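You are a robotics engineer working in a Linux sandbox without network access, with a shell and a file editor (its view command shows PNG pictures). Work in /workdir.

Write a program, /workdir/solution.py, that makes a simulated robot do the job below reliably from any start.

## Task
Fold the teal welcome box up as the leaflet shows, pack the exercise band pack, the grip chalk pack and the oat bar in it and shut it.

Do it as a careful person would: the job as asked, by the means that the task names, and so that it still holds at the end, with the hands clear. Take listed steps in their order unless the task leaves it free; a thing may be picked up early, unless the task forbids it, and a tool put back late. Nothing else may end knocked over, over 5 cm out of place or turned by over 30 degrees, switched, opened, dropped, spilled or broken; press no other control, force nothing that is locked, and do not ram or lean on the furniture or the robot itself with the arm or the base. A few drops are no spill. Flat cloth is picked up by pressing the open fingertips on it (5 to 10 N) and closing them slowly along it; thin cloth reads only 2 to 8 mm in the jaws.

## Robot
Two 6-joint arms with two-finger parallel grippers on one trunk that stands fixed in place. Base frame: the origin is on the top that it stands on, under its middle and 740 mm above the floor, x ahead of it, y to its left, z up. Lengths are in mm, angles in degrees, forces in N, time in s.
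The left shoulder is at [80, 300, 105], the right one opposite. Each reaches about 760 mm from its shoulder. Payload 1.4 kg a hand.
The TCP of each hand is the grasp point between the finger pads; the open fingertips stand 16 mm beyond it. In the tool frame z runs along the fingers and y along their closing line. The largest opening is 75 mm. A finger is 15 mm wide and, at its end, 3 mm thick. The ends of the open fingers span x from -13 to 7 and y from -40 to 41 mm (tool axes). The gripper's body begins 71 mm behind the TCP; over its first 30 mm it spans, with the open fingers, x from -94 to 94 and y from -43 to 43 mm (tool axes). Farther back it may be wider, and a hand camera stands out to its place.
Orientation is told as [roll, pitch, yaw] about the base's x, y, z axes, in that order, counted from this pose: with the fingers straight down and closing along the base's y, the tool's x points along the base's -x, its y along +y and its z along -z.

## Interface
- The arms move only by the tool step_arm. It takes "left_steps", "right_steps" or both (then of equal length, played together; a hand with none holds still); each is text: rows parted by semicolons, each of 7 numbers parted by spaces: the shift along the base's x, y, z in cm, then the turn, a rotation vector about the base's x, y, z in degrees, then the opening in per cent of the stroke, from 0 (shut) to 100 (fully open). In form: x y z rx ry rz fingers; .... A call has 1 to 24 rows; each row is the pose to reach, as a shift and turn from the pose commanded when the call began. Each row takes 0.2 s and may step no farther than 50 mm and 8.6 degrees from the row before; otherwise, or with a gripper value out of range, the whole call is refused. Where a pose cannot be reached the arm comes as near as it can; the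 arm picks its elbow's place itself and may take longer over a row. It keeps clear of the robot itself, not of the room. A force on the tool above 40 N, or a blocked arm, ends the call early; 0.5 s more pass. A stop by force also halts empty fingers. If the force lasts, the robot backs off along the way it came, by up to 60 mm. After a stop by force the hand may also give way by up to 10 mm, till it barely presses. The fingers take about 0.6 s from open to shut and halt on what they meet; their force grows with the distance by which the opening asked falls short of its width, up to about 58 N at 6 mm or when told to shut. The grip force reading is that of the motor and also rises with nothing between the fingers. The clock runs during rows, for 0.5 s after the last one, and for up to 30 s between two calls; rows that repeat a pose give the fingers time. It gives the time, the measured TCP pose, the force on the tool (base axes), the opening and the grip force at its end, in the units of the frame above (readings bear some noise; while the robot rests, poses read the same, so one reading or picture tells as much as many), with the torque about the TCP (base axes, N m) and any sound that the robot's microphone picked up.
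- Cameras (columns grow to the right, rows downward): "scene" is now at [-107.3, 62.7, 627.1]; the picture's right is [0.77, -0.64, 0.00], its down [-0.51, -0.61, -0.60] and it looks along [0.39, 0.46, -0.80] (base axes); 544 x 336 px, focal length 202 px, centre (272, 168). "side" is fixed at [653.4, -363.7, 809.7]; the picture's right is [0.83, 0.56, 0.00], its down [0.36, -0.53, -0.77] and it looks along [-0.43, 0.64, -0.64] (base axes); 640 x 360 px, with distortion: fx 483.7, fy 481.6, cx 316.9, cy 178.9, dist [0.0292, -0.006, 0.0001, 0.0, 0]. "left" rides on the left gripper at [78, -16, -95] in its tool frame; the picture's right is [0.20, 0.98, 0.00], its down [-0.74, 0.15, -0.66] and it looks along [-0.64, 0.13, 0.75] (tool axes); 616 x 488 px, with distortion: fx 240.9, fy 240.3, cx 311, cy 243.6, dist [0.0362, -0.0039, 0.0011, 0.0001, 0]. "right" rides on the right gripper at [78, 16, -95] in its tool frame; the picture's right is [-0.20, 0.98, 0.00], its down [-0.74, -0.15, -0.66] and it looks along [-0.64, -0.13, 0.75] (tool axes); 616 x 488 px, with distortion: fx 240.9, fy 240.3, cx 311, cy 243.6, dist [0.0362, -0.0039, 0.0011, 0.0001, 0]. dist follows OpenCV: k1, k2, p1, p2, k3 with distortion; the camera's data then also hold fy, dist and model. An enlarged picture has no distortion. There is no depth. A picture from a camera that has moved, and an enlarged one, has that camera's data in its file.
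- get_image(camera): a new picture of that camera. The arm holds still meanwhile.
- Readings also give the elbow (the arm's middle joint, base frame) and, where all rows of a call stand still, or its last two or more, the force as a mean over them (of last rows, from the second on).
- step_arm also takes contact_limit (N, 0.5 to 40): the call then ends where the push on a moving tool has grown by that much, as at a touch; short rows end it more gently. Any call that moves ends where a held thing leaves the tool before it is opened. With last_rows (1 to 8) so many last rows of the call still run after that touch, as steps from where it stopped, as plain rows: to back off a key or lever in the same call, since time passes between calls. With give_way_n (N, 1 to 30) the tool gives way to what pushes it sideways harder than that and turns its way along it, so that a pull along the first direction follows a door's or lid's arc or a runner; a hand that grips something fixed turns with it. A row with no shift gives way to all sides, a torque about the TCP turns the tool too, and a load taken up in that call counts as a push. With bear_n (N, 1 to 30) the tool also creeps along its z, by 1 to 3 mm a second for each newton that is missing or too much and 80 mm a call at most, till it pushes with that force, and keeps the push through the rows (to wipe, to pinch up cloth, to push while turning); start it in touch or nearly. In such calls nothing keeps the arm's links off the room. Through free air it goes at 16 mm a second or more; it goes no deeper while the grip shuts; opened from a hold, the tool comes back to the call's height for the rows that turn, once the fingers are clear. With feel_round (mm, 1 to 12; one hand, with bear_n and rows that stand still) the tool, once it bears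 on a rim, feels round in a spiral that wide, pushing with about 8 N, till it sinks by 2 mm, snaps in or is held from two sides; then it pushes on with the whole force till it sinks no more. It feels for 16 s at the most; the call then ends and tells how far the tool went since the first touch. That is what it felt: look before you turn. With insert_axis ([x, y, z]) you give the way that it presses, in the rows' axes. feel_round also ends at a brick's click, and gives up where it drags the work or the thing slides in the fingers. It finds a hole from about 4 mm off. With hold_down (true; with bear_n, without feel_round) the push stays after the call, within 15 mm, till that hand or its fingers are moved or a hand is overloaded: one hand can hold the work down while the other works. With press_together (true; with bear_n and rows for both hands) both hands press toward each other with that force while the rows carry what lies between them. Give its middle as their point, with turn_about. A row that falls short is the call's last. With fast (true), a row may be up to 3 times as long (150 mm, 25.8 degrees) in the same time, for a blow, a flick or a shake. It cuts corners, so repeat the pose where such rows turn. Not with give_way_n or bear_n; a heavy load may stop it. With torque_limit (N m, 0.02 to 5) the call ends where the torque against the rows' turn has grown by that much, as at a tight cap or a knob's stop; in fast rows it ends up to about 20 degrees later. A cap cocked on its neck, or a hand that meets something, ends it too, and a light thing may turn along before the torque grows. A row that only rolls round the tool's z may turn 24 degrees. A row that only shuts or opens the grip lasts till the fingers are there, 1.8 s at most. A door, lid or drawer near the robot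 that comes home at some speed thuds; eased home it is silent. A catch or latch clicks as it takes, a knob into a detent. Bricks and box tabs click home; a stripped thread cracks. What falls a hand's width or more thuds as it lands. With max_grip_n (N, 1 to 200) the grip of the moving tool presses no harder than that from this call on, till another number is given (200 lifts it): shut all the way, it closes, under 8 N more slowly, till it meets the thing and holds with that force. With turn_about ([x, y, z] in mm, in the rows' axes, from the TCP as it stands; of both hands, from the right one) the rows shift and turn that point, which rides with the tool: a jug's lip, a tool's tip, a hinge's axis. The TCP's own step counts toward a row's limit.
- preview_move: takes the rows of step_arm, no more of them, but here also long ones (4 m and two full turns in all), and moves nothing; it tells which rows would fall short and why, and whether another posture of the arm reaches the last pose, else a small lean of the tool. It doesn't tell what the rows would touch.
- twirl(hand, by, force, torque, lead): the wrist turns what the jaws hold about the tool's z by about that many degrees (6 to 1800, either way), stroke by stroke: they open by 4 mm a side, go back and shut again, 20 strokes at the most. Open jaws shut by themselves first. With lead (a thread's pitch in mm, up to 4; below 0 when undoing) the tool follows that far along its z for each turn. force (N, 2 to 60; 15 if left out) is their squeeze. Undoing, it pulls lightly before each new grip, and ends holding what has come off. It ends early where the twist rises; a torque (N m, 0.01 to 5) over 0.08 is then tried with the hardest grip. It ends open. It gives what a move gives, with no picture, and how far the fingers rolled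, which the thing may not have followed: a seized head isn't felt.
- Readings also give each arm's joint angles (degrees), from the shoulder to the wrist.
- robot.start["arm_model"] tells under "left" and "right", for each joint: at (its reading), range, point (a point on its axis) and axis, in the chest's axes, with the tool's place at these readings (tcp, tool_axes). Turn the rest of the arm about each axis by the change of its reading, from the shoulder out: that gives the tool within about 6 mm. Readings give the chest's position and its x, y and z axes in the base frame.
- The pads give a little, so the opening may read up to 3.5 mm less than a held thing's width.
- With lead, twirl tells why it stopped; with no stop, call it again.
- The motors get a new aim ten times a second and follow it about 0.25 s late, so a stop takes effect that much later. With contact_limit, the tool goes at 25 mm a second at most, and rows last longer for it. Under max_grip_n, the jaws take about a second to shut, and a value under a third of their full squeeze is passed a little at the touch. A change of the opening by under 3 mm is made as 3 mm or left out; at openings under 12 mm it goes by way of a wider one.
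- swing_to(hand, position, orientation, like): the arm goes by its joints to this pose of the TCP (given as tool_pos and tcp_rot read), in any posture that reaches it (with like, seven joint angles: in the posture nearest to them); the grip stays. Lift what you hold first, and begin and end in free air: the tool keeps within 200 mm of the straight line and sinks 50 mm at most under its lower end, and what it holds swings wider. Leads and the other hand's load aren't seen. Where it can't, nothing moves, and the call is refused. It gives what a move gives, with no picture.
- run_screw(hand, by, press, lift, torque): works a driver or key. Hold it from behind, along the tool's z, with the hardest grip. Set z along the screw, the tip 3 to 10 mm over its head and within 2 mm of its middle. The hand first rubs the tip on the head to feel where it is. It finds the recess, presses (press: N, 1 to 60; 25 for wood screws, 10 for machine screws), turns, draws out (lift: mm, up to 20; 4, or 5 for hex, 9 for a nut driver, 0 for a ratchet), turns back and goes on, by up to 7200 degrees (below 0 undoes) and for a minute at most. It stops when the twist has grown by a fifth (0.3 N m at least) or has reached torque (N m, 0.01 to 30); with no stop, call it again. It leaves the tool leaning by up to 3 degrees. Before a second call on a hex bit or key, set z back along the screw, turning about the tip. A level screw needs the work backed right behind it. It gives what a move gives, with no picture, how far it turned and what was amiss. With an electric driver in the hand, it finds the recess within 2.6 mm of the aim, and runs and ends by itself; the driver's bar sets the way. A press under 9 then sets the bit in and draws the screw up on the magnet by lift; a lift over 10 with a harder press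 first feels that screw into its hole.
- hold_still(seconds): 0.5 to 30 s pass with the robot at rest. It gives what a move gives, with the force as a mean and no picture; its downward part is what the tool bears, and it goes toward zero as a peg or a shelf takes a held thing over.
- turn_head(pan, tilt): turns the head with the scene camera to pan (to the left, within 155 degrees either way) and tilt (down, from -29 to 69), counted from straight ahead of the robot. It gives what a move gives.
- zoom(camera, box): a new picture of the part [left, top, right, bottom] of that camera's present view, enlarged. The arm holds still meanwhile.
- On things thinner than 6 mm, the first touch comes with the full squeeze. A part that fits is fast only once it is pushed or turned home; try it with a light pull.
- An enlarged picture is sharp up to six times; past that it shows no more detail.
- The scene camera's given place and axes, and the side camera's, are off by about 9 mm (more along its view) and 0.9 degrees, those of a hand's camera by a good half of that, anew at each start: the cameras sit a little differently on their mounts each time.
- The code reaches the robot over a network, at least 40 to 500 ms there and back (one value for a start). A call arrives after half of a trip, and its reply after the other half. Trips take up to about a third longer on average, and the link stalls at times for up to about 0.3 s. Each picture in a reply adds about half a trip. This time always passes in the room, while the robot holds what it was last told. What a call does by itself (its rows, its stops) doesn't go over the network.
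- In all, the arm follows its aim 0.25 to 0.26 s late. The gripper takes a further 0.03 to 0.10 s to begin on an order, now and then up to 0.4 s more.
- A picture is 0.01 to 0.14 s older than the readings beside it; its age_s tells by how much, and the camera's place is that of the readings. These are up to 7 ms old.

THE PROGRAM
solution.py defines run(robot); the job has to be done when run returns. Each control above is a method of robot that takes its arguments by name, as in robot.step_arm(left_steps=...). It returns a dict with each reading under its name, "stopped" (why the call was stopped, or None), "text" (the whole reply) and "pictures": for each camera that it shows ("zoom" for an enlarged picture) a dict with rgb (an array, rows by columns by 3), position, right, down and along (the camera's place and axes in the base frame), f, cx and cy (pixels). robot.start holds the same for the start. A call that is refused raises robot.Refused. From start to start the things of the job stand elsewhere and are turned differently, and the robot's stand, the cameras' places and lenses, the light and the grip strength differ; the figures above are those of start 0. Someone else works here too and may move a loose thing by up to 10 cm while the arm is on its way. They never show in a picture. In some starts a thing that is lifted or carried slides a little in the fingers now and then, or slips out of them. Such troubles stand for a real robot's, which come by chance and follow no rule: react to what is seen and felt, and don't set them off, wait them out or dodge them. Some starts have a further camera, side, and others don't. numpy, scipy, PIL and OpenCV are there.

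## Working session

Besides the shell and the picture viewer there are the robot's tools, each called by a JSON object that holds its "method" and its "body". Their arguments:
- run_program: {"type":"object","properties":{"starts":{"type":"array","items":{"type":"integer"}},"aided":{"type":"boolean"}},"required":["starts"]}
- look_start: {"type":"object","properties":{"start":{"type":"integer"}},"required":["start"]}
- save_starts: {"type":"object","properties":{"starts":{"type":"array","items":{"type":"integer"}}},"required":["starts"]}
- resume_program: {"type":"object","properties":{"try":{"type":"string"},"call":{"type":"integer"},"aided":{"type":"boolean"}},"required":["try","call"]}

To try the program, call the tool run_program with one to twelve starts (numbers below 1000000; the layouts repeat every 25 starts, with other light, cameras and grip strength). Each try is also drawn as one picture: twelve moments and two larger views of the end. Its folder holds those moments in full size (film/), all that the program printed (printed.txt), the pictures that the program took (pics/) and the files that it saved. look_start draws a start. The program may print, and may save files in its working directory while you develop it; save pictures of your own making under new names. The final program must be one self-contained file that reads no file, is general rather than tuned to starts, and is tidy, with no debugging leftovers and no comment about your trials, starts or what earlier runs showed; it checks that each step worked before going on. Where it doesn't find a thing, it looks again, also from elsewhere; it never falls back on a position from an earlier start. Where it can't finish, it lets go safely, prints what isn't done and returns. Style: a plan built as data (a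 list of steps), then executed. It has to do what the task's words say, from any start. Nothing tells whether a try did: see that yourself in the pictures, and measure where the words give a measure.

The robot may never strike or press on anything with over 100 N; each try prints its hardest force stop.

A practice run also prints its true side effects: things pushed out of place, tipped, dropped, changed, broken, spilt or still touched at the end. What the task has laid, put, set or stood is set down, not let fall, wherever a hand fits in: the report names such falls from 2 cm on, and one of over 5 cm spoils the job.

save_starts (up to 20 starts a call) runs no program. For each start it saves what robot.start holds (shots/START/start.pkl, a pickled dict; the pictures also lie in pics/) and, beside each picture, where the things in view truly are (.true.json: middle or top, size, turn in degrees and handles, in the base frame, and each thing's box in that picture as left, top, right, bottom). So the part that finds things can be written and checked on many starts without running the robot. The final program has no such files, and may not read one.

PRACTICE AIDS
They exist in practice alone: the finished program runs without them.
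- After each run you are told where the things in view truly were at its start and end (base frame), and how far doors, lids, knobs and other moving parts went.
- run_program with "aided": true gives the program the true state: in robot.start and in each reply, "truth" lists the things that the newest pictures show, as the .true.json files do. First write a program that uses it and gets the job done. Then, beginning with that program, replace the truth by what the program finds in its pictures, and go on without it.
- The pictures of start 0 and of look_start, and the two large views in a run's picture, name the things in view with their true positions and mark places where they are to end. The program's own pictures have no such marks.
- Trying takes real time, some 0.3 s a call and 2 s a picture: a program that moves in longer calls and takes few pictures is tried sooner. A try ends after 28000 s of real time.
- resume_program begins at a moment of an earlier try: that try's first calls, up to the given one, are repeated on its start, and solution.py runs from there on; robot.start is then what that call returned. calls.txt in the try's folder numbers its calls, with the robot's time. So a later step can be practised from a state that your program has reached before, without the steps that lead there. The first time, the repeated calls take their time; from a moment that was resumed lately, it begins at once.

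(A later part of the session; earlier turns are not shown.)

View /workdir/tmp/m.png

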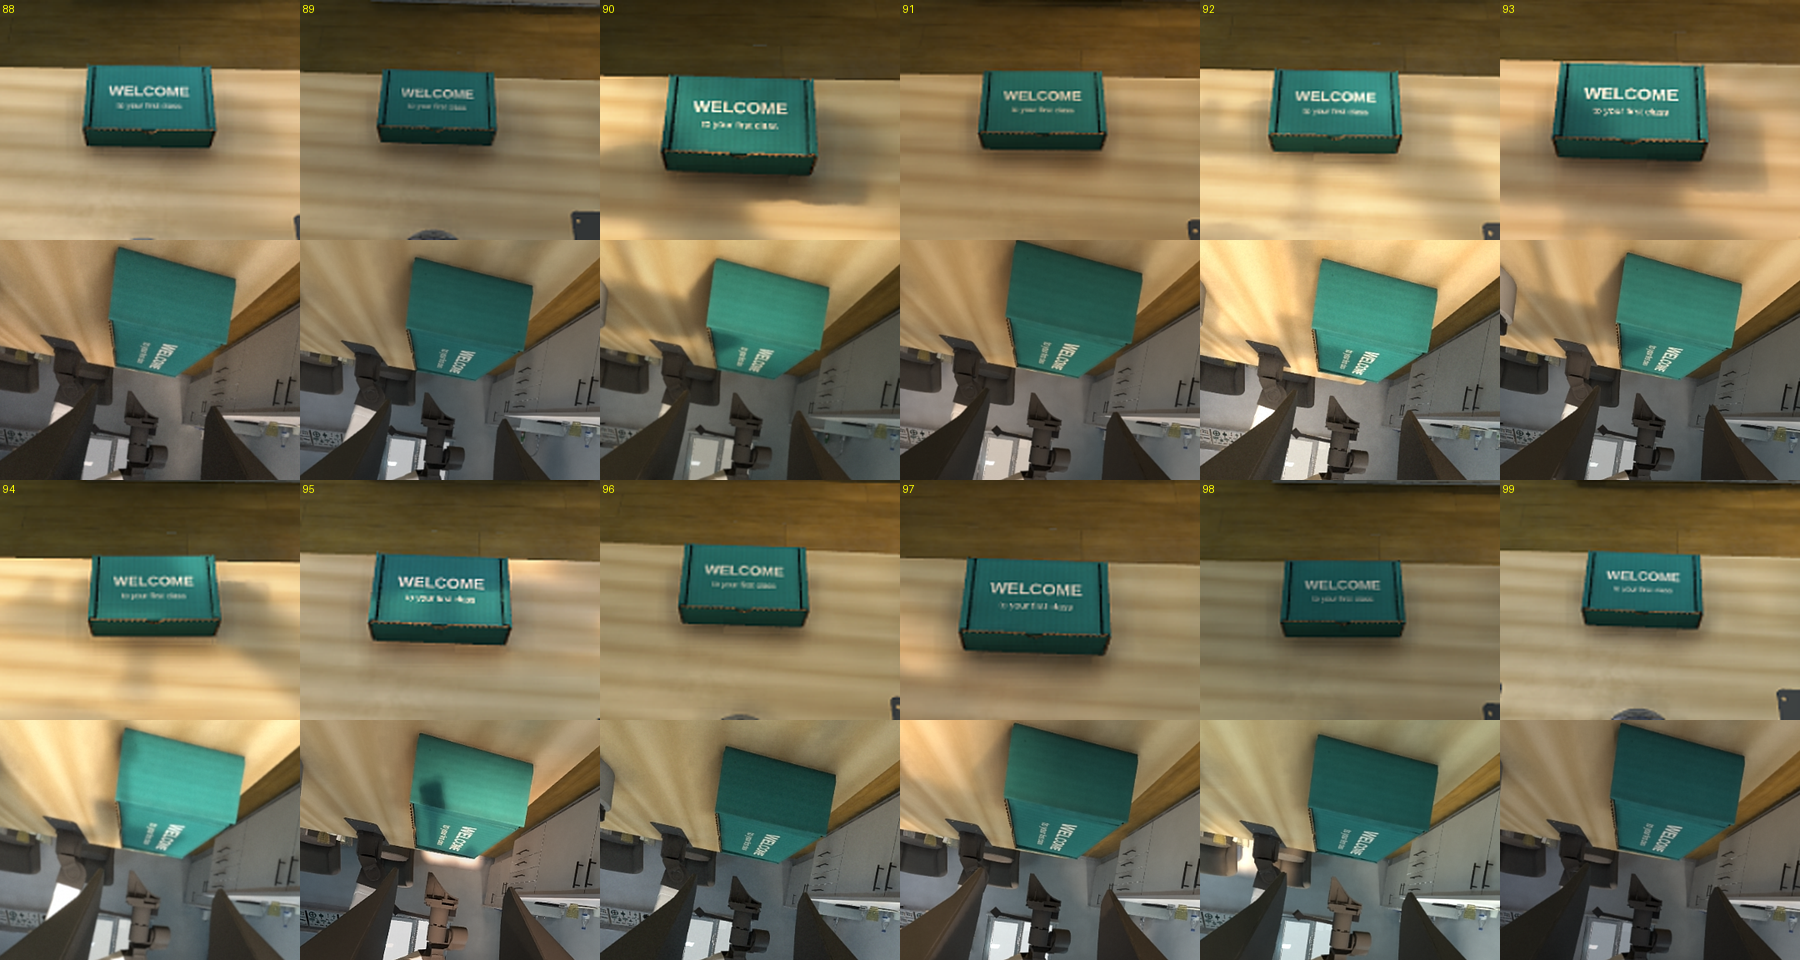

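```bash
cd /workdir; cmp solution.py old/final_080.py && echo same; grep -nE "open\(|pickle|truth|imwrite|np\.save|np\.load|import |dev|debug|TODO|trial|\brun [0-9]|start [0-9]" solution.py; echo ---; grep -n "print(" solution.py; echo ---; sed -n 1,420p solution.py
```

```text
same
7:from contextlib import suppress
8:from functools import lru_cache
9:from itertools import product
11:import cv2
12:import numpy as np
13:from scipy.optimize import least_squares
14:from scipy.spatial.transform import Rotation
---
1834:                print(f"Could not {what}: {trouble}.")
2072:            print("Not done: " + "; ".join(what for what, *_ in PLAN[k:]) + ".")
2074:    print("The box is folded, packed and shut.")
---
"""Fold the teal mailer box up, pack three things in it and shut it.

The arms and cameras are first measured against the flat blank. After that each fold is a
fingertip path in the box's own axes, and each step is checked by camera, jaws or sound.
Lengths are in mm, angles in degrees and forces in N.
"""
from contextlib import suppress
from functools import lru_cache
from itertools import product

import cv2
import numpy as np
from scipy.optimize import least_squares
from scipy.spatial.transform import Rotation

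HANDS = ("left", "right")
SIGN = {"left": 1, "right": -1}
EX, EY, EZ = np.eye(3)
DOWN = np.diag([-1.0, 1.0, -1.0])


class Trouble(Exception):
    """A step did not work."""


# ------------------------------------------------------------------ geometry

def vec(*a):
    return np.array(a, float)


def unit(v):
    v = np.asarray(v, float)
    return v / np.linalg.norm(v)


def rot(v):
    """Rotation matrix of a rotation vector in degrees."""
    return cv2.Rodrigues(np.radians(np.asarray(v, float)))[0]


def rotvec(R):
    return np.degrees(Rotation.from_matrix(R).as_rotvec())


def rot_z(a):
    return rot([0, 0, a])


def sind(a):
    return np.sin(np.radians(a))


def cosd(a):
    return np.cos(np.radians(a))


def heading(v):
    return np.degrees(np.arctan2(v[1], v[0]))


def wrap(a):
    return (a + 180) % 360 - 180


def frame(z, y):
    """Tool axes with the fingers along z, closing as nearly along y as can be."""
    z, y = unit(z), np.asarray(y, float)
    y = unit(y - z * (y @ z))
    return np.column_stack([np.cross(y, z), y, z])


def pointing(azimuth, tilt, roll):
    """Tool axes: the fingers lean by tilt toward azimuth. At roll 0 they close in the plane of that lean,
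    with the camera to the right of it."""
    return rot_z(azimuth) @ rot([0, -tilt, 0]) @ rot_z(90 + roll) @ DOWN


def project(cam, P):
    d = np.asarray(P, float) - cam["position"]
    z = np.maximum(d @ cam["along"], 1.0)
    x, y = d @ cam["right"] / z, d @ cam["down"] / z
    if cam.get("dist") is not None:
        k1, k2, p1, p2, _ = cam["dist"]
        r2 = np.minimum(x * x + y * y, 4.0)
        k = 1 + k1 * r2 + k2 * r2 * r2
        x, y = x * k + 2 * p1 * x * y + p2 * (r2 + 2 * x * x), y * k + p1 * (r2 + 2 * y * y) + 2 * p2 * x * y
    return np.stack([cam["cx"] + cam["f"] * x, cam["cy"] + cam.get("fy", cam["f"]) * y], -1)


def cam_axes(cam):
    return np.column_stack([cam["right"], cam["down"], cam["along"]])


def placed(cam, p, A):
    return dict(cam, position=p, right=A[:, 0], down=A[:, 1], along=A[:, 2])


def shifted(cam, x):
    """The camera moved by x[:3] and turned by x[3:6], in base axes."""
    return placed(cam, cam["position"] + x[:3], rot(x[3:6]) @ cam_axes(cam))


def sample(img, uv):
    uv = uv.astype(np.float32) - 0.5
    if not uv.size:
        return uv[..., 0]
    return cv2.remap(img, uv[..., 0], uv[..., 1], cv2.INTER_LINEAR, borderValue=(np.nan,) * 3)


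# ---------------------------------------------------------------------- arms

JOINTS = [0, 1, 3, 4, 5, 6]
TIP = 16.0
# Spread of an arm's unknown errors: camera mount, joint zeros, foot.
ARM_SPREAD = np.r_[[4.5] * 3, [0.4] * 3, 0.7, 0.7, 0.7, 2.2, 2, 2.5, 8, 2.5, 2.5, 0.4, 0.7, 0.3]
STIFFNESS = vec(80, 80, 80, 10, 10, 10)
SAG = vec(0, 0.05, 0.03, 0.26, 0.45, 0)      # degrees that a link yields to one N m
PLAY = vec(0.17, 0.04, 0.01, 0.07, 0.11, 0.1)
HAND_BALLS = np.array([[-3, 0, 4, 13], [-14, 0, -18, 22], [-20, 0, -45, 30], [-55, 0, -50, 30], [-43, 0, -115, 33], [-43, 0, -155, 34],
                       [90, 0, -111, 32], [45, 0, -118, 18], [10, 0, -120, 14], [-80, 0, -98, 20]]
                      + [[x, y, -73, 26] for x in (-12, -43, -74) for y in (-25, 25)], float)
POST_BALLS = np.array([[0, 0, 20, 50]] + [[-0.2 * z, 0, z, 28] for z in range(70, 500, 40)], float)


def room(a, b):
    """The least distance between two sets of balls."""
    return (np.linalg.norm(a[:, None, :3] - b[None, :, :3], axis=2) - a[:, None, 3] - b[None, :, 3]).min()


class Arm:
    """One arm: its model, its measured errors and what it was last told."""

    def __init__(self, hand, start):
        m = start["arm_model"][hand]
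        chest = np.round(np.array(start["chest position"]) / 5) * 5
        self.hand = hand
        self.at = np.array(m["at"])[JOINTS]
        self.lo, self.hi = (np.array(m["range"])[JOINTS] + [1.5, -1.5]).T
        self.points = np.array(m["point"])[JOINTS] + chest
        self.axes = np.array([unit(m["axis"][j]) for j in JOINTS])
        self.tcp = np.array(m["tcp"]) + chest
        self.tool = frame(m["tool_axes"][2], m["tool_axes"][1])
        cam = start["pictures"][hand]
        self.lens = {k: v for k, v in cam.items() if k != "rgb"}
        self.mount = self.tool.T @ (cam["position"] - self.tcp), self.tool.T @ cam_axes(cam)
        self.err = np.zeros(len(ARM_SPREAD))
        self.q = self.at.copy()          # joints as read
        self.aim = self.at.copy()        # joints as wanted
        self.told = self.at.copy()       # joints as commanded
        self.way = np.zeros(6)           # the way each joint last moved, -1 to 1
        self.lag = np.ones((2, 6))       # friction lag as a share of the usual one, for each way
        self.grip = 100.0
        self.push = np.zeros(3)          # the force that the fingertips are to exert

    def chain(self, q):
        """Tool pose, joint points and joint axes of the faultless arm."""
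        R, t, P, A = np.eye(3), np.zeros(3), [], []
        for point, axis, a in zip(self.points, self.axes, np.radians(q - self.at)):
            P.append(R @ point + t)
            A.append(R @ axis)
            R = R @ cv2.Rodrigues(axis * a)[0]
            t = P[-1] - R @ point
        return R @ self.tcp + t, R @ self.tool, np.array(P), np.array(A)

    def load(self, q):
        """Rough gravity torques at the joints."""
        pitch = q[1] + q[2] + q[3]
        elbow = 5.0 * sind(q[1] + q[2] - 13) + sind(pitch)
        return vec(0, elbow + 8.5 * sind(q[1]), elbow, sind(pitch) * (0.8 + sind(q[4])), -0.7 * cosd(pitch) * cosd(q[4]), 0)

    def pose(self, q=None, err=None, way=None):
        """Where the tool truly is at these joint readings."""
        q, e = self.q if q is None else q, self.err if err is None else err
        load = self.load(q)
        true = q + e[6:12] + SAG * (load - [0, 7, 5, 0, 0, 0])
        true[3] += 0.15 * np.tanh(8 * load[3])
        if way is not None:
            true -= PLAY * way
        p, R = self.chain(true)[:2]
        B = rot(e[15:18])
        return B @ (p - self.points[0]) + self.points[0] + e[12:15], B @ R

    def tip(self, q=None):
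        """The point between the fingertips, and the tool's axes."""
        p, R = self.pose(q)
        return p + R[:, 2] * TIP, R

    def camera(self, q=None, err=None, way=None):
        e = self.err if err is None else err
        p, R = self.pose(q, e, way)
        return p + R @ (self.mount[0] + e[:3]), R @ rot(e[3:6]) @ self.mount[1]

    def solve(self, p, R, q=None, turn_weight=150.0):
        """Joint readings that bring the fingertips to a pose, and by how much they miss it."""
        q = np.array(self.aim if q is None else q)
        w, tried = np.r_[1, 1, 1, [turn_weight] * 3], []
        for _ in range(40):
            at, A = self.tip(q)
            miss = np.r_[p - at, cv2.Rodrigues(R @ A.T)[0].ravel()] * w
            tried.append((q, np.linalg.norm(miss)))
            if np.abs(miss).max() < 0.05:
                break
            t, A, points, axes = self.chain(q)
            jac = np.vstack([np.cross(axes, t + A[:, 2] * TIP - points).T, axes.T]) * w[:, None]
            while True:
                step = np.degrees(np.linalg.solve(jac.T @ jac + 10 * np.eye(6), jac.T @ miss))
                at_limit = ((q <= self.lo) & (step < 0)) | ((q >= self.hi) & (step > 0))
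                if not jac[:, at_limit].any():
                    break
                jac[:, at_limit] = 0
            if np.abs(step).max() < 0.003:
                break
            q = np.clip(q + step * min(1, 20 / np.abs(step).max()), self.lo, self.hi)
        return min(tried, key=lambda found: found[1])

    def reach(self, p, R):
        """Like solve, but from a natural posture instead of the present one."""
        yaw = heading(p - 190 * R[:, 2] - self.points[0])
        q = vec(yaw * self.axes[0][2], 10, 100, 60, 90, 0)
        roll = wrap(heading(rot_z(-yaw) @ R[:, 1]) - 90) * self.axes[5][2]
        q[5] = np.clip(roll, -110, 110)
        return self.solve(np.asarray(p, float), R, q)

    def spheres(self, q):
        """Balls (x, y, z, radius) that roughly fill the hand, and those that fill the arm up to the forearm."""
        p, R, P, A = self.chain(q)
        hand = [[*(p + R @ ball[:3]), ball[3]] for ball in HAND_BALLS]
        hand += [[*P[3], 38], [*(P[4] + A[4] * 20 * np.sign(A[4] @ (P[4] - P[5]))), 38]]
        limbs = [[*(P[0] * [1, 1, 0] + [0, 0, 45]), 42]]
        limbs += [[*(P[1] + (P[2] - P[1]) * t), 37] for t in np.linspace(0, 1, 7)]
        limbs += [[*(P[2] + (P[3] - P[2]) * t), 35] for t in (0.2, 0.4, 0.6, 0.8)]
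        return np.array(hand), np.array(limbs)

    def friction(self, q):
        """The usual lag of each joint behind its command."""
        shoulder, elbow = np.abs(self.load(q)[1:3])
        return vec(0.5, 0.45 + 0.1 * shoulder, 0.6 + 0.1 * elbow, 0.92, 0.95, 0.97)

    def command(self, q, way, push):
        """The joints to command so that the arm stands at q and its fingertips exert push."""
        p, R, points, axes = self.chain(q)
        torque = np.cross(axes, p + R[:, 2] * TIP - points) @ push / 1000
        return q + np.degrees(torque / STIFFNESS) + way * self.friction(q) * np.where(way > 0, self.lag[1], self.lag[0])

    def give(self):
        """The matrix of how far the fingertips yield to one newton."""
        p, R, points, axes = self.chain(self.aim)
        levers = np.cross(axes, p + R[:, 2] * TIP - points)
        return levers.T @ (levers / STIFFNESS[:, None]) / 1000

    def learn(self, moved):
        """Refine the friction lag from where a free move came to rest."""
        lag = (self.told - self.q) * self.way / self.friction(self.q)
        for j in np.nonzero((np.abs(moved) > 1.5) & (np.abs(self.way) > 0.99) & (np.abs(lag - 1) < 0.9))[0]:
            k = int(self.way[j] > 0)
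            gap = lag[j] - self.lag[k, j]
            self.lag[k, j] += 0.3 * gap
            self.lag[1 - k, j] += 0.1 * gap

    def line(self, poses, step=25.0, turn=6.0):
        """Rows (joints, opening, push) along straight lines through poses (p, R[, opening[, push]])."""
        q, grip, push, rows = self.aim, self.grip, self.push, []
        p, R = self.tip(q)
        for goal in poses:
            grip = goal[2] if len(goal) > 2 and goal[2] is not None else grip
            before, push = push, np.array(goal[3] if len(goal) > 3 else (0, 0, 0), float)
            dp, dr = goal[0] - p, rotvec(goal[1] @ R.T)
            n = int(max(np.linalg.norm(dp) / step, np.linalg.norm(dr) / turn) * 0.999) + 1
            for k in range(1, n + 1):
                q, miss = self.solve(p + dp * k / n, rot(dr * k / n) @ R, q, 40.0)
                if miss > 12:
                    raise Trouble(f"the {self.hand} arm does not reach {np.round(goal[0])}")
                rows.append((q, grip, before + (push - before) * k / n))
            p, R = goal[:2]
        return rows

    def arc(self, goal, grip=None, start=None):
        """Rows that turn all joints evenly to the goal's joints."""
        start = self.aim if start is None else start
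        ends = [self.chain(start + (goal - start) * k / 6)[:2] for k in range(7)]
        n = max(max(np.linalg.norm(b[0] - a[0]) / 36, np.linalg.norm(rotvec(b[1] @ a[1].T)) / 6.5)
                for a, b in zip(ends, ends[1:]))
        n = int(6 * n) + 1
        return [(start + (goal - start) * k / n, self.grip if grip is None else grip, np.zeros(3)) for k in range(1, n + 1)]


class Body:
    """The robot: plays joint rows on both arms and keeps the newest readings."""

    def __init__(self, robot):
        self.robot = robot
        self.arms = {h: Arm(h, robot.start) for h in HANDS}
        self.reply = robot.start
        self.heard = ""

    def note(self, reply):
        self.reply = reply
        self.heard += reply["text"].lower()
        for h, arm in self.arms.items():
            arm.q = np.array(reply[h + "_joint angles"])[JOINTS]
        return reply

    def gap(self, hand):
        return self.reply[hand + "_finger_gap"]

    def clearance(self, hand, q, other=None):
        """Room between an arm at joints q and the rest of the robot."""
        mate = self.arms["right" if hand == "left" else "left"]
        own, limbs = self.arms[hand].spheres(q)
        rest = np.vstack([*mate.spheres(mate.aim if other is None else other), POST_BALLS])
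        return min(room(own, limbs[:7]), room(np.vstack([own, limbs]), rest))

    def play(self, free=False, **rows):
        """Play rows, each joint led by its friction lag, and let the joints settle. With free, nothing is being touched."""
        options = {k: rows.pop(k) for k in list(rows) if k not in HANDS}
        n = max(len(r) for r in rows.values())
        last = {h: (self.arms[h].aim, self.arms[h].told, self.arms[h].way) for h in rows}
        began = {h: self.arms[h].aim for h in rows}
        plan = []
        for k in range(n):
            goal, parts = {}, 1
            for h, r in rows.items():
                arm, (q0, told0, way) = self.arms[h], last[h][:3]
                q, grip, push = r[min(k, len(r) - 1)]
                way = np.clip(way + (q - q0) / 0.12, -1, 1)
                goal[h] = (q, arm.command(q, way, push), way, grip, push)
                (p0, R0), (p1, R1) = arm.chain(told0)[:2], arm.chain(goal[h][1])[:2]
                parts = max(parts, int(max(np.linalg.norm(p1 - p0) / 47, np.linalg.norm(rotvec(R1 @ R0.T)) / 8.3)) + 1)
            for i in range(1, parts + 1):
                plan.append({h: (*(a + (b - a) * i / parts for a, b in zip(last[h][:2], goal[h][:2])), *goal[h][2:])
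                             for h in rows})
            last = goal
        plan += plan[-1:] * (3 if free else 2)
        for k in range(0, len(plan), 24):
            part, text = plan[k:k + 24], {}
            for h in rows:
                arm = self.arms[h]
                p0, R0 = arm.chain(arm.told)[:2]
                poses = [(*arm.chain(row[h][1])[:2], row[h][3]) for row in part]
                text[h + "_steps"] = "; ".join(
                    " ".join(f"{v:.3f}" for v in (*(p - p0) / 10, *rotvec(R @ R0.T), np.clip(g, 0, 100))) for p, R, g in poses)
            reply = self.note(self.robot.step_arm(**text, **options))
            stopped = reply["stopped"] or ("out of reach" if "out of reach" in reply["text"] else None)
            for h in rows:
                arm = self.arms[h]
                arm.aim, arm.told, arm.way, arm.grip, arm.push = part[-1][h]
                if stopped:
                    arm.aim, arm.told, arm.way, arm.push = arm.q.copy(), arm.q.copy(), np.zeros(6), np.zeros(3)
            if reply["stopped"]:
                self.regain([h for h in HANDS if h not in rows])
            if stopped:
                return stopped
        if free:
            for h in rows:
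                self.arms[h].learn(self.arms[h].aim - began[h])
        return None

    def regain(self, hands):
        """A stop sets the command of an idle hand, too, to where it is: give it back its push."""
        for h in hands:
            arm = self.arms[h]
            rows = [(arm.aim, arm.grip, arm.push * part) for part in (0.4, 0.7, 1)]
            arm.told, arm.way, arm.push = arm.q.copy(), np.zeros(6), np.zeros(3)
            for _ in range(4):
                if np.linalg.norm(rows[-1][2]) < 0.5 or not self.play(**{h: rows}):
                    break

    def anchor(self, hand):
        """Command a free hand to where it is, so that no error of the relative steps is carried along."""
        arm = self.arms[hand]
        q = arm.q.copy()
        try:
            self.note(self.robot.swing_to(hand=hand, position=list(self.reply[hand + "_tool_pos"]),
                                          orientation=list(self.reply[hand + "_tcp_rot"]), like=list(self.reply[hand + "_joint angles"])))
        except self.robot.Refused:
            return
        arm.aim, arm.told, arm.way = q, q.copy(), np.zeros(6)

    def trim(self, *hands, within=1.2):
        """Nudge free hands that came to rest off their aim."""
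        for _ in range(3):
            rows = {}
            for h in hands:
                arm = self.arms[h]
                off = arm.aim - arm.q
                if np.linalg.norm(arm.tip(arm.aim)[0] - arm.tip()[0]) > within or np.abs(off).max() > 1.0:
                    for j in np.nonzero((off * arm.way > 0.08) & (np.abs(arm.way) > 0.99))[0]:
                        k = int(arm.way[j] > 0)
                        arm.lag[k, j] = min(2.0, arm.lag[k, j] + abs(off[j]) / arm.friction(arm.q)[j])
                    arm.way = np.where(np.abs(off) > 0.08, np.sign(off), 0.5 * arm.way)
                    rows[h] = [(arm.aim, arm.grip, arm.push)]
            if not rows:
                return
            self.play(**rows)


# ----------------------------------------------------------------- the blank
# Box axes: origin under the middle of the floor, x toward the lid, z up.

EAR = [(57.5, 85), (57.5, 130.5), (61, 134.2), (94, 134.2), (108.5, 109.5), (109.5, 85)]
FRONT_EAR = [(-x, y) for x, y in EAR]
WING = [(114.5, 77.2), (117, 87), (123, 96), (132, 105), (143, 114), (160, 125), (193, 125), (210, 77.2)]
NOTCH = [(-101, 0), (-102.5, 5.5), (-106, 9.3), (-111.5, 11)]
TUCK_END = [(216, 72), (250, 72), (259, 69.6), (265.6, 63), (268, 54), (268, 0)]
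HALF_OUTLINE = [
    NOTCH + [(-111.5, 85)] + FRONT_EAR[:0:-1],
    [(-55.5, 136), (-55.5, 146.3), (-51.5, 146.3), (-48.5, 208), (-39, 208)], [(-18, 208), (18, 208)],
    [(39, 208), (48.5, 208), (51.5, 146.3), (55.5, 146.3), (55.5, 136)],
    EAR[1:], WING[1:] + [(216, 77.2)] + TUCK_END,
    [(-17, 79), (-17, 83.6), (-39.5, 83.6), (-39.5, 79), (-17, 79)],
    [(17, 79), (39.5, 79), (39.5, 83.6), (17, 83.6), (17, 79)]]


def box_panels():
    """Each panel's parent, a point on its crease, the crease's axis, and its outline in the flat blank."""
    def both(half):
        return half + [(x, -y) for x, y in half[::-1] if y]

    panels = {"floor": (None, (0, 0), EY, both([(-54, 88.3), (54, 88.3)])),
```

```bash
cd /workdir && for s in 96 98; do echo == $s; cat runs/080_start$s/printed.txt; sed -n 395,470p runs/080_start$s/calls.txt | cut -c1-110; done | head -170
```

```text
== 96
Could not pack the grip chalk pack: the grip chalk pack is not in the jaws.
The box is folded, packed and shut.
395 975.3 s step_arm
396 976.8 s step_arm
397 979.0 s step_arm
398 979.4 s get_image
399 981.9 s step_arm
400 984.1 s step_arm
401 986.0 s step_arm
402 991.6 s step_arm
403 994.3 s step_arm
404 994.7 s zoom
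405 996.9 s step_arm
406 1000.1 s step_arm
407 1001.5 s step_arm
408 1003.1 s step_arm
409 1004.6 s step_arm
410 1007.7 s step_arm
411 1009.1 s step_arm
412 1011.8 s step_arm
413 1013.6 s step_arm
414 1015.3 s step_arm
415 1015.6 s get_image
416 1017.0 s zoom
417 1029.9 s step_arm
418 1035.1 s step_arm
419 1035.4 s get_image
420 1039.1 s step_arm
421 1039.4 s get_image
422 1043.0 s step_arm
423 1045.3 s step_arm
424 1045.6 s get_image
425 1048.2 s step_arm
426 1050.4 s step_arm
427 1052.3 s step_arm
428 1057.1 s step_arm
429 1058.8 s step_arm
430 1059.1 s zoom
431 1063.9 s step_arm
432 1064.2 s get_image
433 1067.8 s step_arm
434 1068.1 s get_image
435 1071.5 s step_arm
436 1073.8 s step_arm
437 1074.0 s get_image
438 1076.8 s step_arm
439 1079.0 s step_arm
440 1080.8 s step_arm
441 1086.5 s step_arm
442 1089.0 s step_arm
443 1089.3 s zoom
444 1091.3 s step_arm
445 1094.6 s step_arm
446 1096.0 s step_arm
447 1097.5 s step_arm
448 1098.9 s step_arm
449 1101.6 s step_arm
450 1103.2 s step_arm
451 1105.4 s step_arm
452 1107.2 s step_arm
453 1108.9 s step_arm
454 1109.2 s get_image
455 1111.1 s zoom
456 1123.8 s step_arm
457 1129.0 s step_arm
458 1129.3 s get_image
459 1133.0 s step_arm
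460 1133.3 s get_image
461 1137.0 s step_arm
462 1139.3 s step_arm
463 1139.6 s get_image
464 1142.6 s step_arm
465 1144.8 s step_arm
466 1146.7 s step_arm
467 1152.3 s step_arm
468 1154.5 s step_arm
469 1154.9 s zoom
470 1157.0 s step_arm
== 98
Could not pack the grip chalk pack: the grip chalk pack is not in the jaws.
The box is folded, packed and shut.
395 950.9 s step_arm
396 952.3 s step_arm
397 953.7 s step_arm
398 956.0 s step_arm
399 956.2 s get_image
400 959.0 s step_arm
401 961.2 s step_arm
402 963.0 s step_arm
403 968.6 s step_arm
404 970.8 s step_arm
405 971.1 s zoom
406 973.3 s step_arm
407 976.5 s step_arm
408 977.9 s step_arm
409 980.9 s step_arm
410 982.3 s step_arm
411 984.9 s step_arm
412 986.5 s step_arm
413 988.2 s step_arm
414 988.5 s get_image
415 989.8 s zoom
416 1003.2 s step_arm
417 1008.0 s step_arm
418 1008.4 s get_image
419 1011.7 s step_arm
420 1012.0 s get_image
421 1015.6 s step_arm
422 1017.0 s step_arm
423 1018.4 s step_arm
424 1019.9 s step_arm
425 1022.1 s step_arm
426 1022.4 s get_image
427 1025.4 s step_arm
428 1030.2 s step_arm
429 1031.8 s step_arm
430 1032.8 s swing_to
431 1033.1 s zoom
432 1038.1 s step_arm
433 1038.4 s get_image
434 1042.3 s step_arm
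435 1042.6 s get_image
436 1046.2 s step_arm
437 1048.4 s step_arm
438 1048.7 s get_image
439 1051.3 s step_arm
440 1053.5 s step_arm
441 1055.3 s step_arm
442 1060.9 s step_arm
443 1063.3 s step_arm
444 1063.6 s zoom
445 1065.7 s step_arm
446 1068.9 s step_arm
447 1070.2 s step_arm
448 1071.7 s step_arm
449 1073.1 s step_arm
450 1075.7 s step_arm
451 1077.3 s step_arm
452 1079.5 s step_arm
453 1081.2 s step_arm
454 1082.9 s step_arm
455 1083.2 s get_image
456 1084.5 s zoom
457 1097.4 s step_arm
458 1102.2 s step_arm
459 1102.4 s get_image
460 1105.9 s step_arm
461 1106.2 s get_image
462 1109.7 s step_arm
463 1111.9 s step_arm
464 1112.2 s get_image
465 1114.9 s step_arm
466 1117.1 s step_arm
467 1118.9 s step_arm
468 1124.5 s step_arm
469 1126.5 s step_arm
470 1126.8 s zoom
```

```bash
cd /workdir && sed -n 1440,1700p solution.py
```

```text
        P, A, n, gap = way(-0.1 if hug else -0.2)
        self.go_to(hand, P - A[:, 2] * (35 if hug else 45) - 5 * n, A, 72)
        self.move(hand, (P - 5 * n, A))
        self.sweep(hand, way, np.linspace(0, 1, 12), 0.5 if hug else 2, 3)
        self.roll_home(hand, until, hug=hug)

    def roll_half(self, hand):
        self.use(hand)
        self.sweep(hand, self.roll_way, np.linspace(8, 92, 10), 2, 3, 5)

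    def ease_side(self, hand):
        """Let the outer wall lean out a little, so that the back wall can pass its edge."""
        self.use(hand)
        self.move(hand, *[(P, A, gap, 2.5 * n) for wall in (84, 79, 74) for P, A, n, gap in [self.roll_way(92, wall)]])

    def roll_home(self, hand, start=92, wall=89, hug=False):
        self.use(hand)
        for part in np.linspace(start + 2, 180, 18).reshape(-1, 3):
            keys = [(P, A, gap, 2.5 * ramp(a, 170, 130) * n) for a in part for P, A, n, gap in [self.roll_way(a, wall + (89 - wall) * ramp(a, 88, 108), hug)]]
            if self.move(hand, *keys):
                self.move(hand, keys[-1])
        for inward in (0, 10, 0, 12, 0):
            self.move(hand, *[(vec(-7, 85, 10), leaning(33, inward, 180), 0)] * 2, max_grip_n=200)
            if self.gap(hand) < 11 and not inward:
                break
        if not 7 < self.gap(hand) < 11:
            raise Trouble("the side wall does not go home")
        self.folds.update({hand + " wall": 90, hand + " top": 80, hand + " inner": 100})

    def clicked(self):
        return self.heard.count("click") >= 2

    def seat_side(self, hand):
        """Slide the gently shut jaws down the side wall, which draws its tabs into their slots, and let go."""
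        self.use(hand)
        arm, P, A = self.arms[hand], vec(-14, 85, 25), SIDE_GRIP
        if np.linalg.norm(self.felt(hand) - P) > 50:
            self.go_to(hand, P - A[:, 2] * 65, A, 36)
            self.move(hand, (P, A))
        for _ in range(3):
            self.move(hand, *[(self.felt(hand), A, 17)] * 2, (P, A), max_grip_n=200)
            self.play(**{hand: [(arm.aim, 0, arm.push)]}, max_grip_n=3)
            for force in (4, 8, 12):
                self.move(hand, (P - 0.6 * force * EZ, A, 0, -force * EZ))
                if self.clicked():
                    break
            self.move(hand, (self.felt(hand), A))
            if self.clicked():
                break
        self.move(hand, (self.felt(hand), A, 17), max_grip_n=200)
        self.release(hand, 40, 65)

    def press_side(self, hand):
        """Press on the top of a side wall till its tabs click home, which also squares the box."""
        self.use(hand)
        A, P = leaning(22, 0, 90), vec(0, 83, 61)
        self.go_to(hand, P + [-12, 0, 29], A, 0)
        self.move(hand, (P + 9 * EZ, A))
        self.trim(hand)
        for force in (4, 9, 15, 21):
            astray = (P - self.felt(hand)) * [1, 1, 0]
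            self.move(hand, (P, A, 0, 0.4 * astray - force * EZ), step=5)
            if force >= 15 and self.clicked():
                break
        self.unpin(hand, 35)


# ------------------------------------------------------------------- packing

# Each pack's size, the hue of its wrapper with the usual spread, and a saturation that only the wrapper has.
PACKS = {"exercise band pack": (vec(95, 42, 17), 122, 32, 0.35),
         "grip chalk pack": (vec(55, 40, 17), 220, 17, 0.4),
         "oat bar": (vec(100, 32, 16), 21, 11, 0.5)}
CORNERS = np.array([(x, y, z) for x in (-0.5, 0.5) for y in (-0.5, 0.5) for z in (0, 1)])
AROUND = np.array([(cosd(a), sind(a)) for a in range(0, 360, 10)])


def find_pack(cam, name, foot, card):
    """Fit a pack that stands at height foot to the patch of its colour. Returns (x, y, yaw) and the misfit in mm.

    Hues near card, the box's own, are left out, and more so the greener ones that the box has inside."""
    size, hue, spread, strong = PACKS[name]
    eye, level = cam["position"], foot + size[2]
    low = np.maximum(eye[:2] - 450, [-250, -400])
    X, Y = np.meshgrid(np.arange(low[0], eye[0] + 450), np.arange(low[1], eye[1] + 450), indexing="ij")
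    view = np.nan_to_num(sample(cam["rgb"].astype(np.float32) / 255, project(cam, np.dstack([X, Y, X * 0 + level]))))
    h, s, v = cv2.split(cv2.cvtColor(cv2.GaussianBlur(view, (0, 0), 0.8), cv2.COLOR_RGB2HSV))
    s[(h > card - 25) & (h < card + 12)] = 0
    patches, pure = {}, (np.abs(wrap(h - hue)) < spread) & (s > strong)
    for least, wide in product((0.25, 0.35, 0.45, 0.55), (0.7, 1, 1.25, 1.5, 1.7)):
        mask = (np.abs(wrap(h - hue)) < spread * wide) & (s > least) & (v > 0.1)
        mask = cv2.morphologyEx(mask.astype(np.uint8), cv2.MORPH_OPEN, np.ones((2, 2)))
        labels = cv2.connectedComponents(cv2.dilate(mask, np.ones((21, 21))))[1] * mask
        areas, cores = np.bincount(labels.ravel()), np.bincount(labels.ravel(), pure.ravel())
        for k in np.nonzero((areas > 300) & (areas < 12000) & (cores > 0.2 * areas))[0]:
            patch = np.argwhere(labels == k).astype(np.float32)
            patches[tuple(((cv2.convexHull(patch)[:, 0] + low - 0.5) @ AROUND.T).max(0))] = patch
    best = None, 99
    for seen, patch in patches.items():
        along = np.linalg.eigh(np.cov(patch.T))[1][:, 1]

        def miss(x):
            rays = (CORNERS * size) @ rot_z(x[2]).T + [x[0], x[1], foot] - eye
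            return ((eye + rays * (level - eye[2]) / rays[:, 2:])[:, :2] @ AROUND.T).max(0) - seen - x[3]

        for yaw in heading(along) + vec(0, 60, 120):
            fit = least_squares(lambda x: np.r_[miss(x), 3 * x[3]], [*(patch.mean(0) + low), yaw, 0], loss="soft_l1", max_nfev=15)
            misfit = np.sqrt(np.mean(fit.fun ** 2))
            if misfit < best[1]:
                best = fit.x[:3], misfit
    return best


BOARD = 8
PACK_GRIP = 6
STOW_GRIP = leaning(5, 0, 90)
PACK_VIEW = vec(-20, 42, 92)
LOOKOUTS = [(270, 75), (260, 105), (260, 45), (380, 90), (380, 60), (380, 115), (240, 10), (200, -25), (200, 70)]      # reach and heading


class Packer(Folder):
    """The left hand stacks the packs in the middle of the box."""

    load = None

    def over(self, spot, height, beyond=0):
        """Fingertips over a pack at (x, y, yaw), with the jaws across it and the camera toward the shoulder."""
        inward = heading(self.arms["left"].points[0][:2] - spot[:2])
        A = leaning(0, 0, inward + wrap(2 * (spot[2] - inward)) / 2)
        return vec(*spot[:2], height) - beyond * A[:, 0], A

    def locate(self, name, *feet):
        """The place and the misfit of a pack in the hand camera's view, at the best fitting of the heights feet."""
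        cam, card = self.hand_view("left"), np.median(self.hues["left"])
        return min((find_pack(cam, name, foot, card) for foot in feet), key=lambda found: found[1])

    def spot_pack(self, name):
        """Find a pack with the hand camera, and end with the open hand above it."""
        def find(p, A):
            self.go("left", p, A, 100)
            return self.locate(name, BOARD, 0)

        for reach, angle in LOOKOUTS:
            with suppress(Trouble):
                spot, misfit = find(*self.over(vec(*(self.arms["left"].points[0] + rot_z(angle) @ EX * reach)[:2], angle), 105))
                for allowed in (3, 3, 5, 8):
                    if misfit > 15:
                        break
                    before = spot
                    spot, misfit = find(*self.over(before, 90, 18))
                    if misfit < allowed and np.linalg.norm(spot[:2] - before[:2]) < 20:
                        return spot
        raise Trouble(f"the {name} is not to be seen")

    def holds(self):
        return self.load is not None and -7 < self.gap("left") - PACKS[self.load][0][1] < 4

    def grasp(self, name, p, A):
        """Shut the jaws gently on a pack, with the fingertips at p."""
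        arm, self.load = self.arms["left"], name
        self.play(left=arm.line([(p, A), (p, A, min(100, (PACKS[name][0][1] + 12) / 0.75))]))
        self.play(left=[(arm.aim, 0, arm.push)], max_grip_n=PACK_GRIP)

    def let_go(self):
        arm = self.arms["left"]
        self.play(left=[(arm.aim, (PACKS[self.load][0][1] + 5) / 0.75, arm.push)], max_grip_n=200)
        self.load = None

    def pick(self, name):
        """Take a pack up from where it lies outside the box. Returns how far its middle is from the fingers, toward the camera."""
        arm, size, spot = self.arms["left"], PACKS[name][0], self.spot_pack(name)

        def spare(beyond):
            q = arm.reach(*self.over(spot, 10, beyond))[0]
            return min(self.clearance("left", q), self.box_room("left", q, 100), 8) - abs(beyond) / 100

        beyond = max(size[0] * vec(0, 0.1, 0.22, -0.1, -0.22), key=spare)
        (p, A), wide = self.over(spot, 0, beyond), min(100, (size[1] + 26) / 0.75)
        self.play(free=True, left=arm.line([(p + 40 * EZ, A, wide)]), max_grip_n=200)
        self.trim("left", within=2)
        self.play(left=arm.line([(p + 16 * EZ, A), (p, A, wide, -EZ)], 8))
        p[2] = arm.tip()[0][2]
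        spot = self.locate(name, min(p[2], BOARD))[0]
        along, across, _ = (99, 99, 0) if spot is None else vec(*(spot - arm.tip()[0])[:2], 0) @ A
        if p[2] < BOARD + 8 and abs(along - beyond) < 12 and abs(across) < 12:
            self.grasp(name, p + 3 * EZ, A)
        self.play(left=arm.line([(p + 15 * EZ, A), (p + 36 * EZ, A)], 12))
        if not self.holds():
            raise Trouble(f"the {name} is not in the jaws")
        return along

    def bring_pack(self, name):
        """Carry the held pack low over the table, and then over the side wall."""
        def toward(y, z):
            return lambda: self.play(left=arm.arc(arm.reach(*self.keyed(vec(-25, y, z), STOW_GRIP)[:2])[0]))

        self.use("left")
        arm = self.arms["left"]
        for leg in (toward(230, 42), self.observe, toward(175, 70),
                    lambda: self.move("left", *[(P, STOW_GRIP) for P in (vec(-15, 150, 80), vec(-12, 30, 80), vec(0, -4, 72))])):
            if not self.holds() or leg():
                raise Trouble(f"the {name} does not get to the box")

    def stow(self, floor, offset):
        """Set the held pack down in the middle of the box, at height floor."""
        A, P = STOW_GRIP, vec(3, max(-2 - offset, -10 - floor), floor)
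        self.trim("left")
        self.move("left", (P + 14 * EZ, A), (P + 5 * EZ, A), step=8)
        P = self.felt("left")
        self.let_go()
        self.move("left", (P + EZ - A[:, 2] * 20, A), (P - A[:, 2] * (78 - P[2]), A), step=12)
        self.move("left", (vec(-22, 30, 84), A), (PACK_VIEW, A, 75), step=30)

    def see_packed(self, name, floor):
        """The middle of a pack in box axes if it is in the box, else None; and whether it lies flat and clear of the lid's flaps."""
        self.use("left")
        self.go_to("left", PACK_VIEW, STOW_GRIP, 75)
        spot, misfit = self.locate(name, floor)
        if misfit > 20:
            return None, False
        middle = rot_z(-self.box[2]) @ vec(*(spot - self.box)[:2], 0)
        corners = middle + (CORNERS * PACKS[name][0]) @ rot_z(spot[2] - self.box[2]).T
        return middle if (np.abs(middle) < (54, 88, 1)).all() else None, misfit < 5 and (np.abs(corners) < (40, 69, 99)).all()

    def regrip(self, name, middle, floor):
        """Lift a pack that lies askew in the box. Returns how far its middle is from the fingers."""
        P = vec(np.clip(middle[0], -5, 5), np.clip(middle[1], -45, 45), floor + 5)
        self.move("left", (P * [1, 1, 0] + 80 * EZ, STOW_GRIP, 72), (P, STOW_GRIP), step=12)
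        self.grasp(name, *self.keyed(P, STOW_GRIP)[:2])
        self.move("left", (P + 18 * EZ, STOW_GRIP), (vec(3, -2, floor + 23), STOW_GRIP), step=12)
        return middle[1] - P[1]

    def set_down(self):
        """Lower a pack that is still held on to what lies under it, clear of the side wall."""
        self.use("left")
        arm, P = self.arms["left"], self.felt("left")
        if P[2] > 60 and abs(P[1]) < 160:
            self.move("left", (vec(-25, 190, P[2]), STOW_GRIP))
        p, R = arm.tip()
        self.play(left=arm.line([(p * [1, 1, 0] + 8 * EZ, R)], 8), contact_limit=6)
        self.let_go()


# ------------------------------------------------------------------- the lid

CORNER_Y = -20


def tuck_grip(lid, tuck, away=0):
    """Jaws astride the tuck, from its free edge and slanting in from the side."""
    R, t = panel_pose("tuck", {"back": 90, "lid": lid, "tuck": tuck})
    A = R @ rot(EY * 90) @ leaning(0, 32, 90)
    return R @ vec(240, 38, 1.5) + t - A[:, 2] * away, A


def wing_way(w):
    A = pointing(*between([(25, -99, 60, -81), (50, -97, 60, -83), (100, -81, 61, -99), (130, -72, 62, -108), (160, -66, 62, -114)], w))
    return touching("left wing", {"back": 90, "left wing": w}, (177, 115), A)


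def jaw_axes(turn):
```

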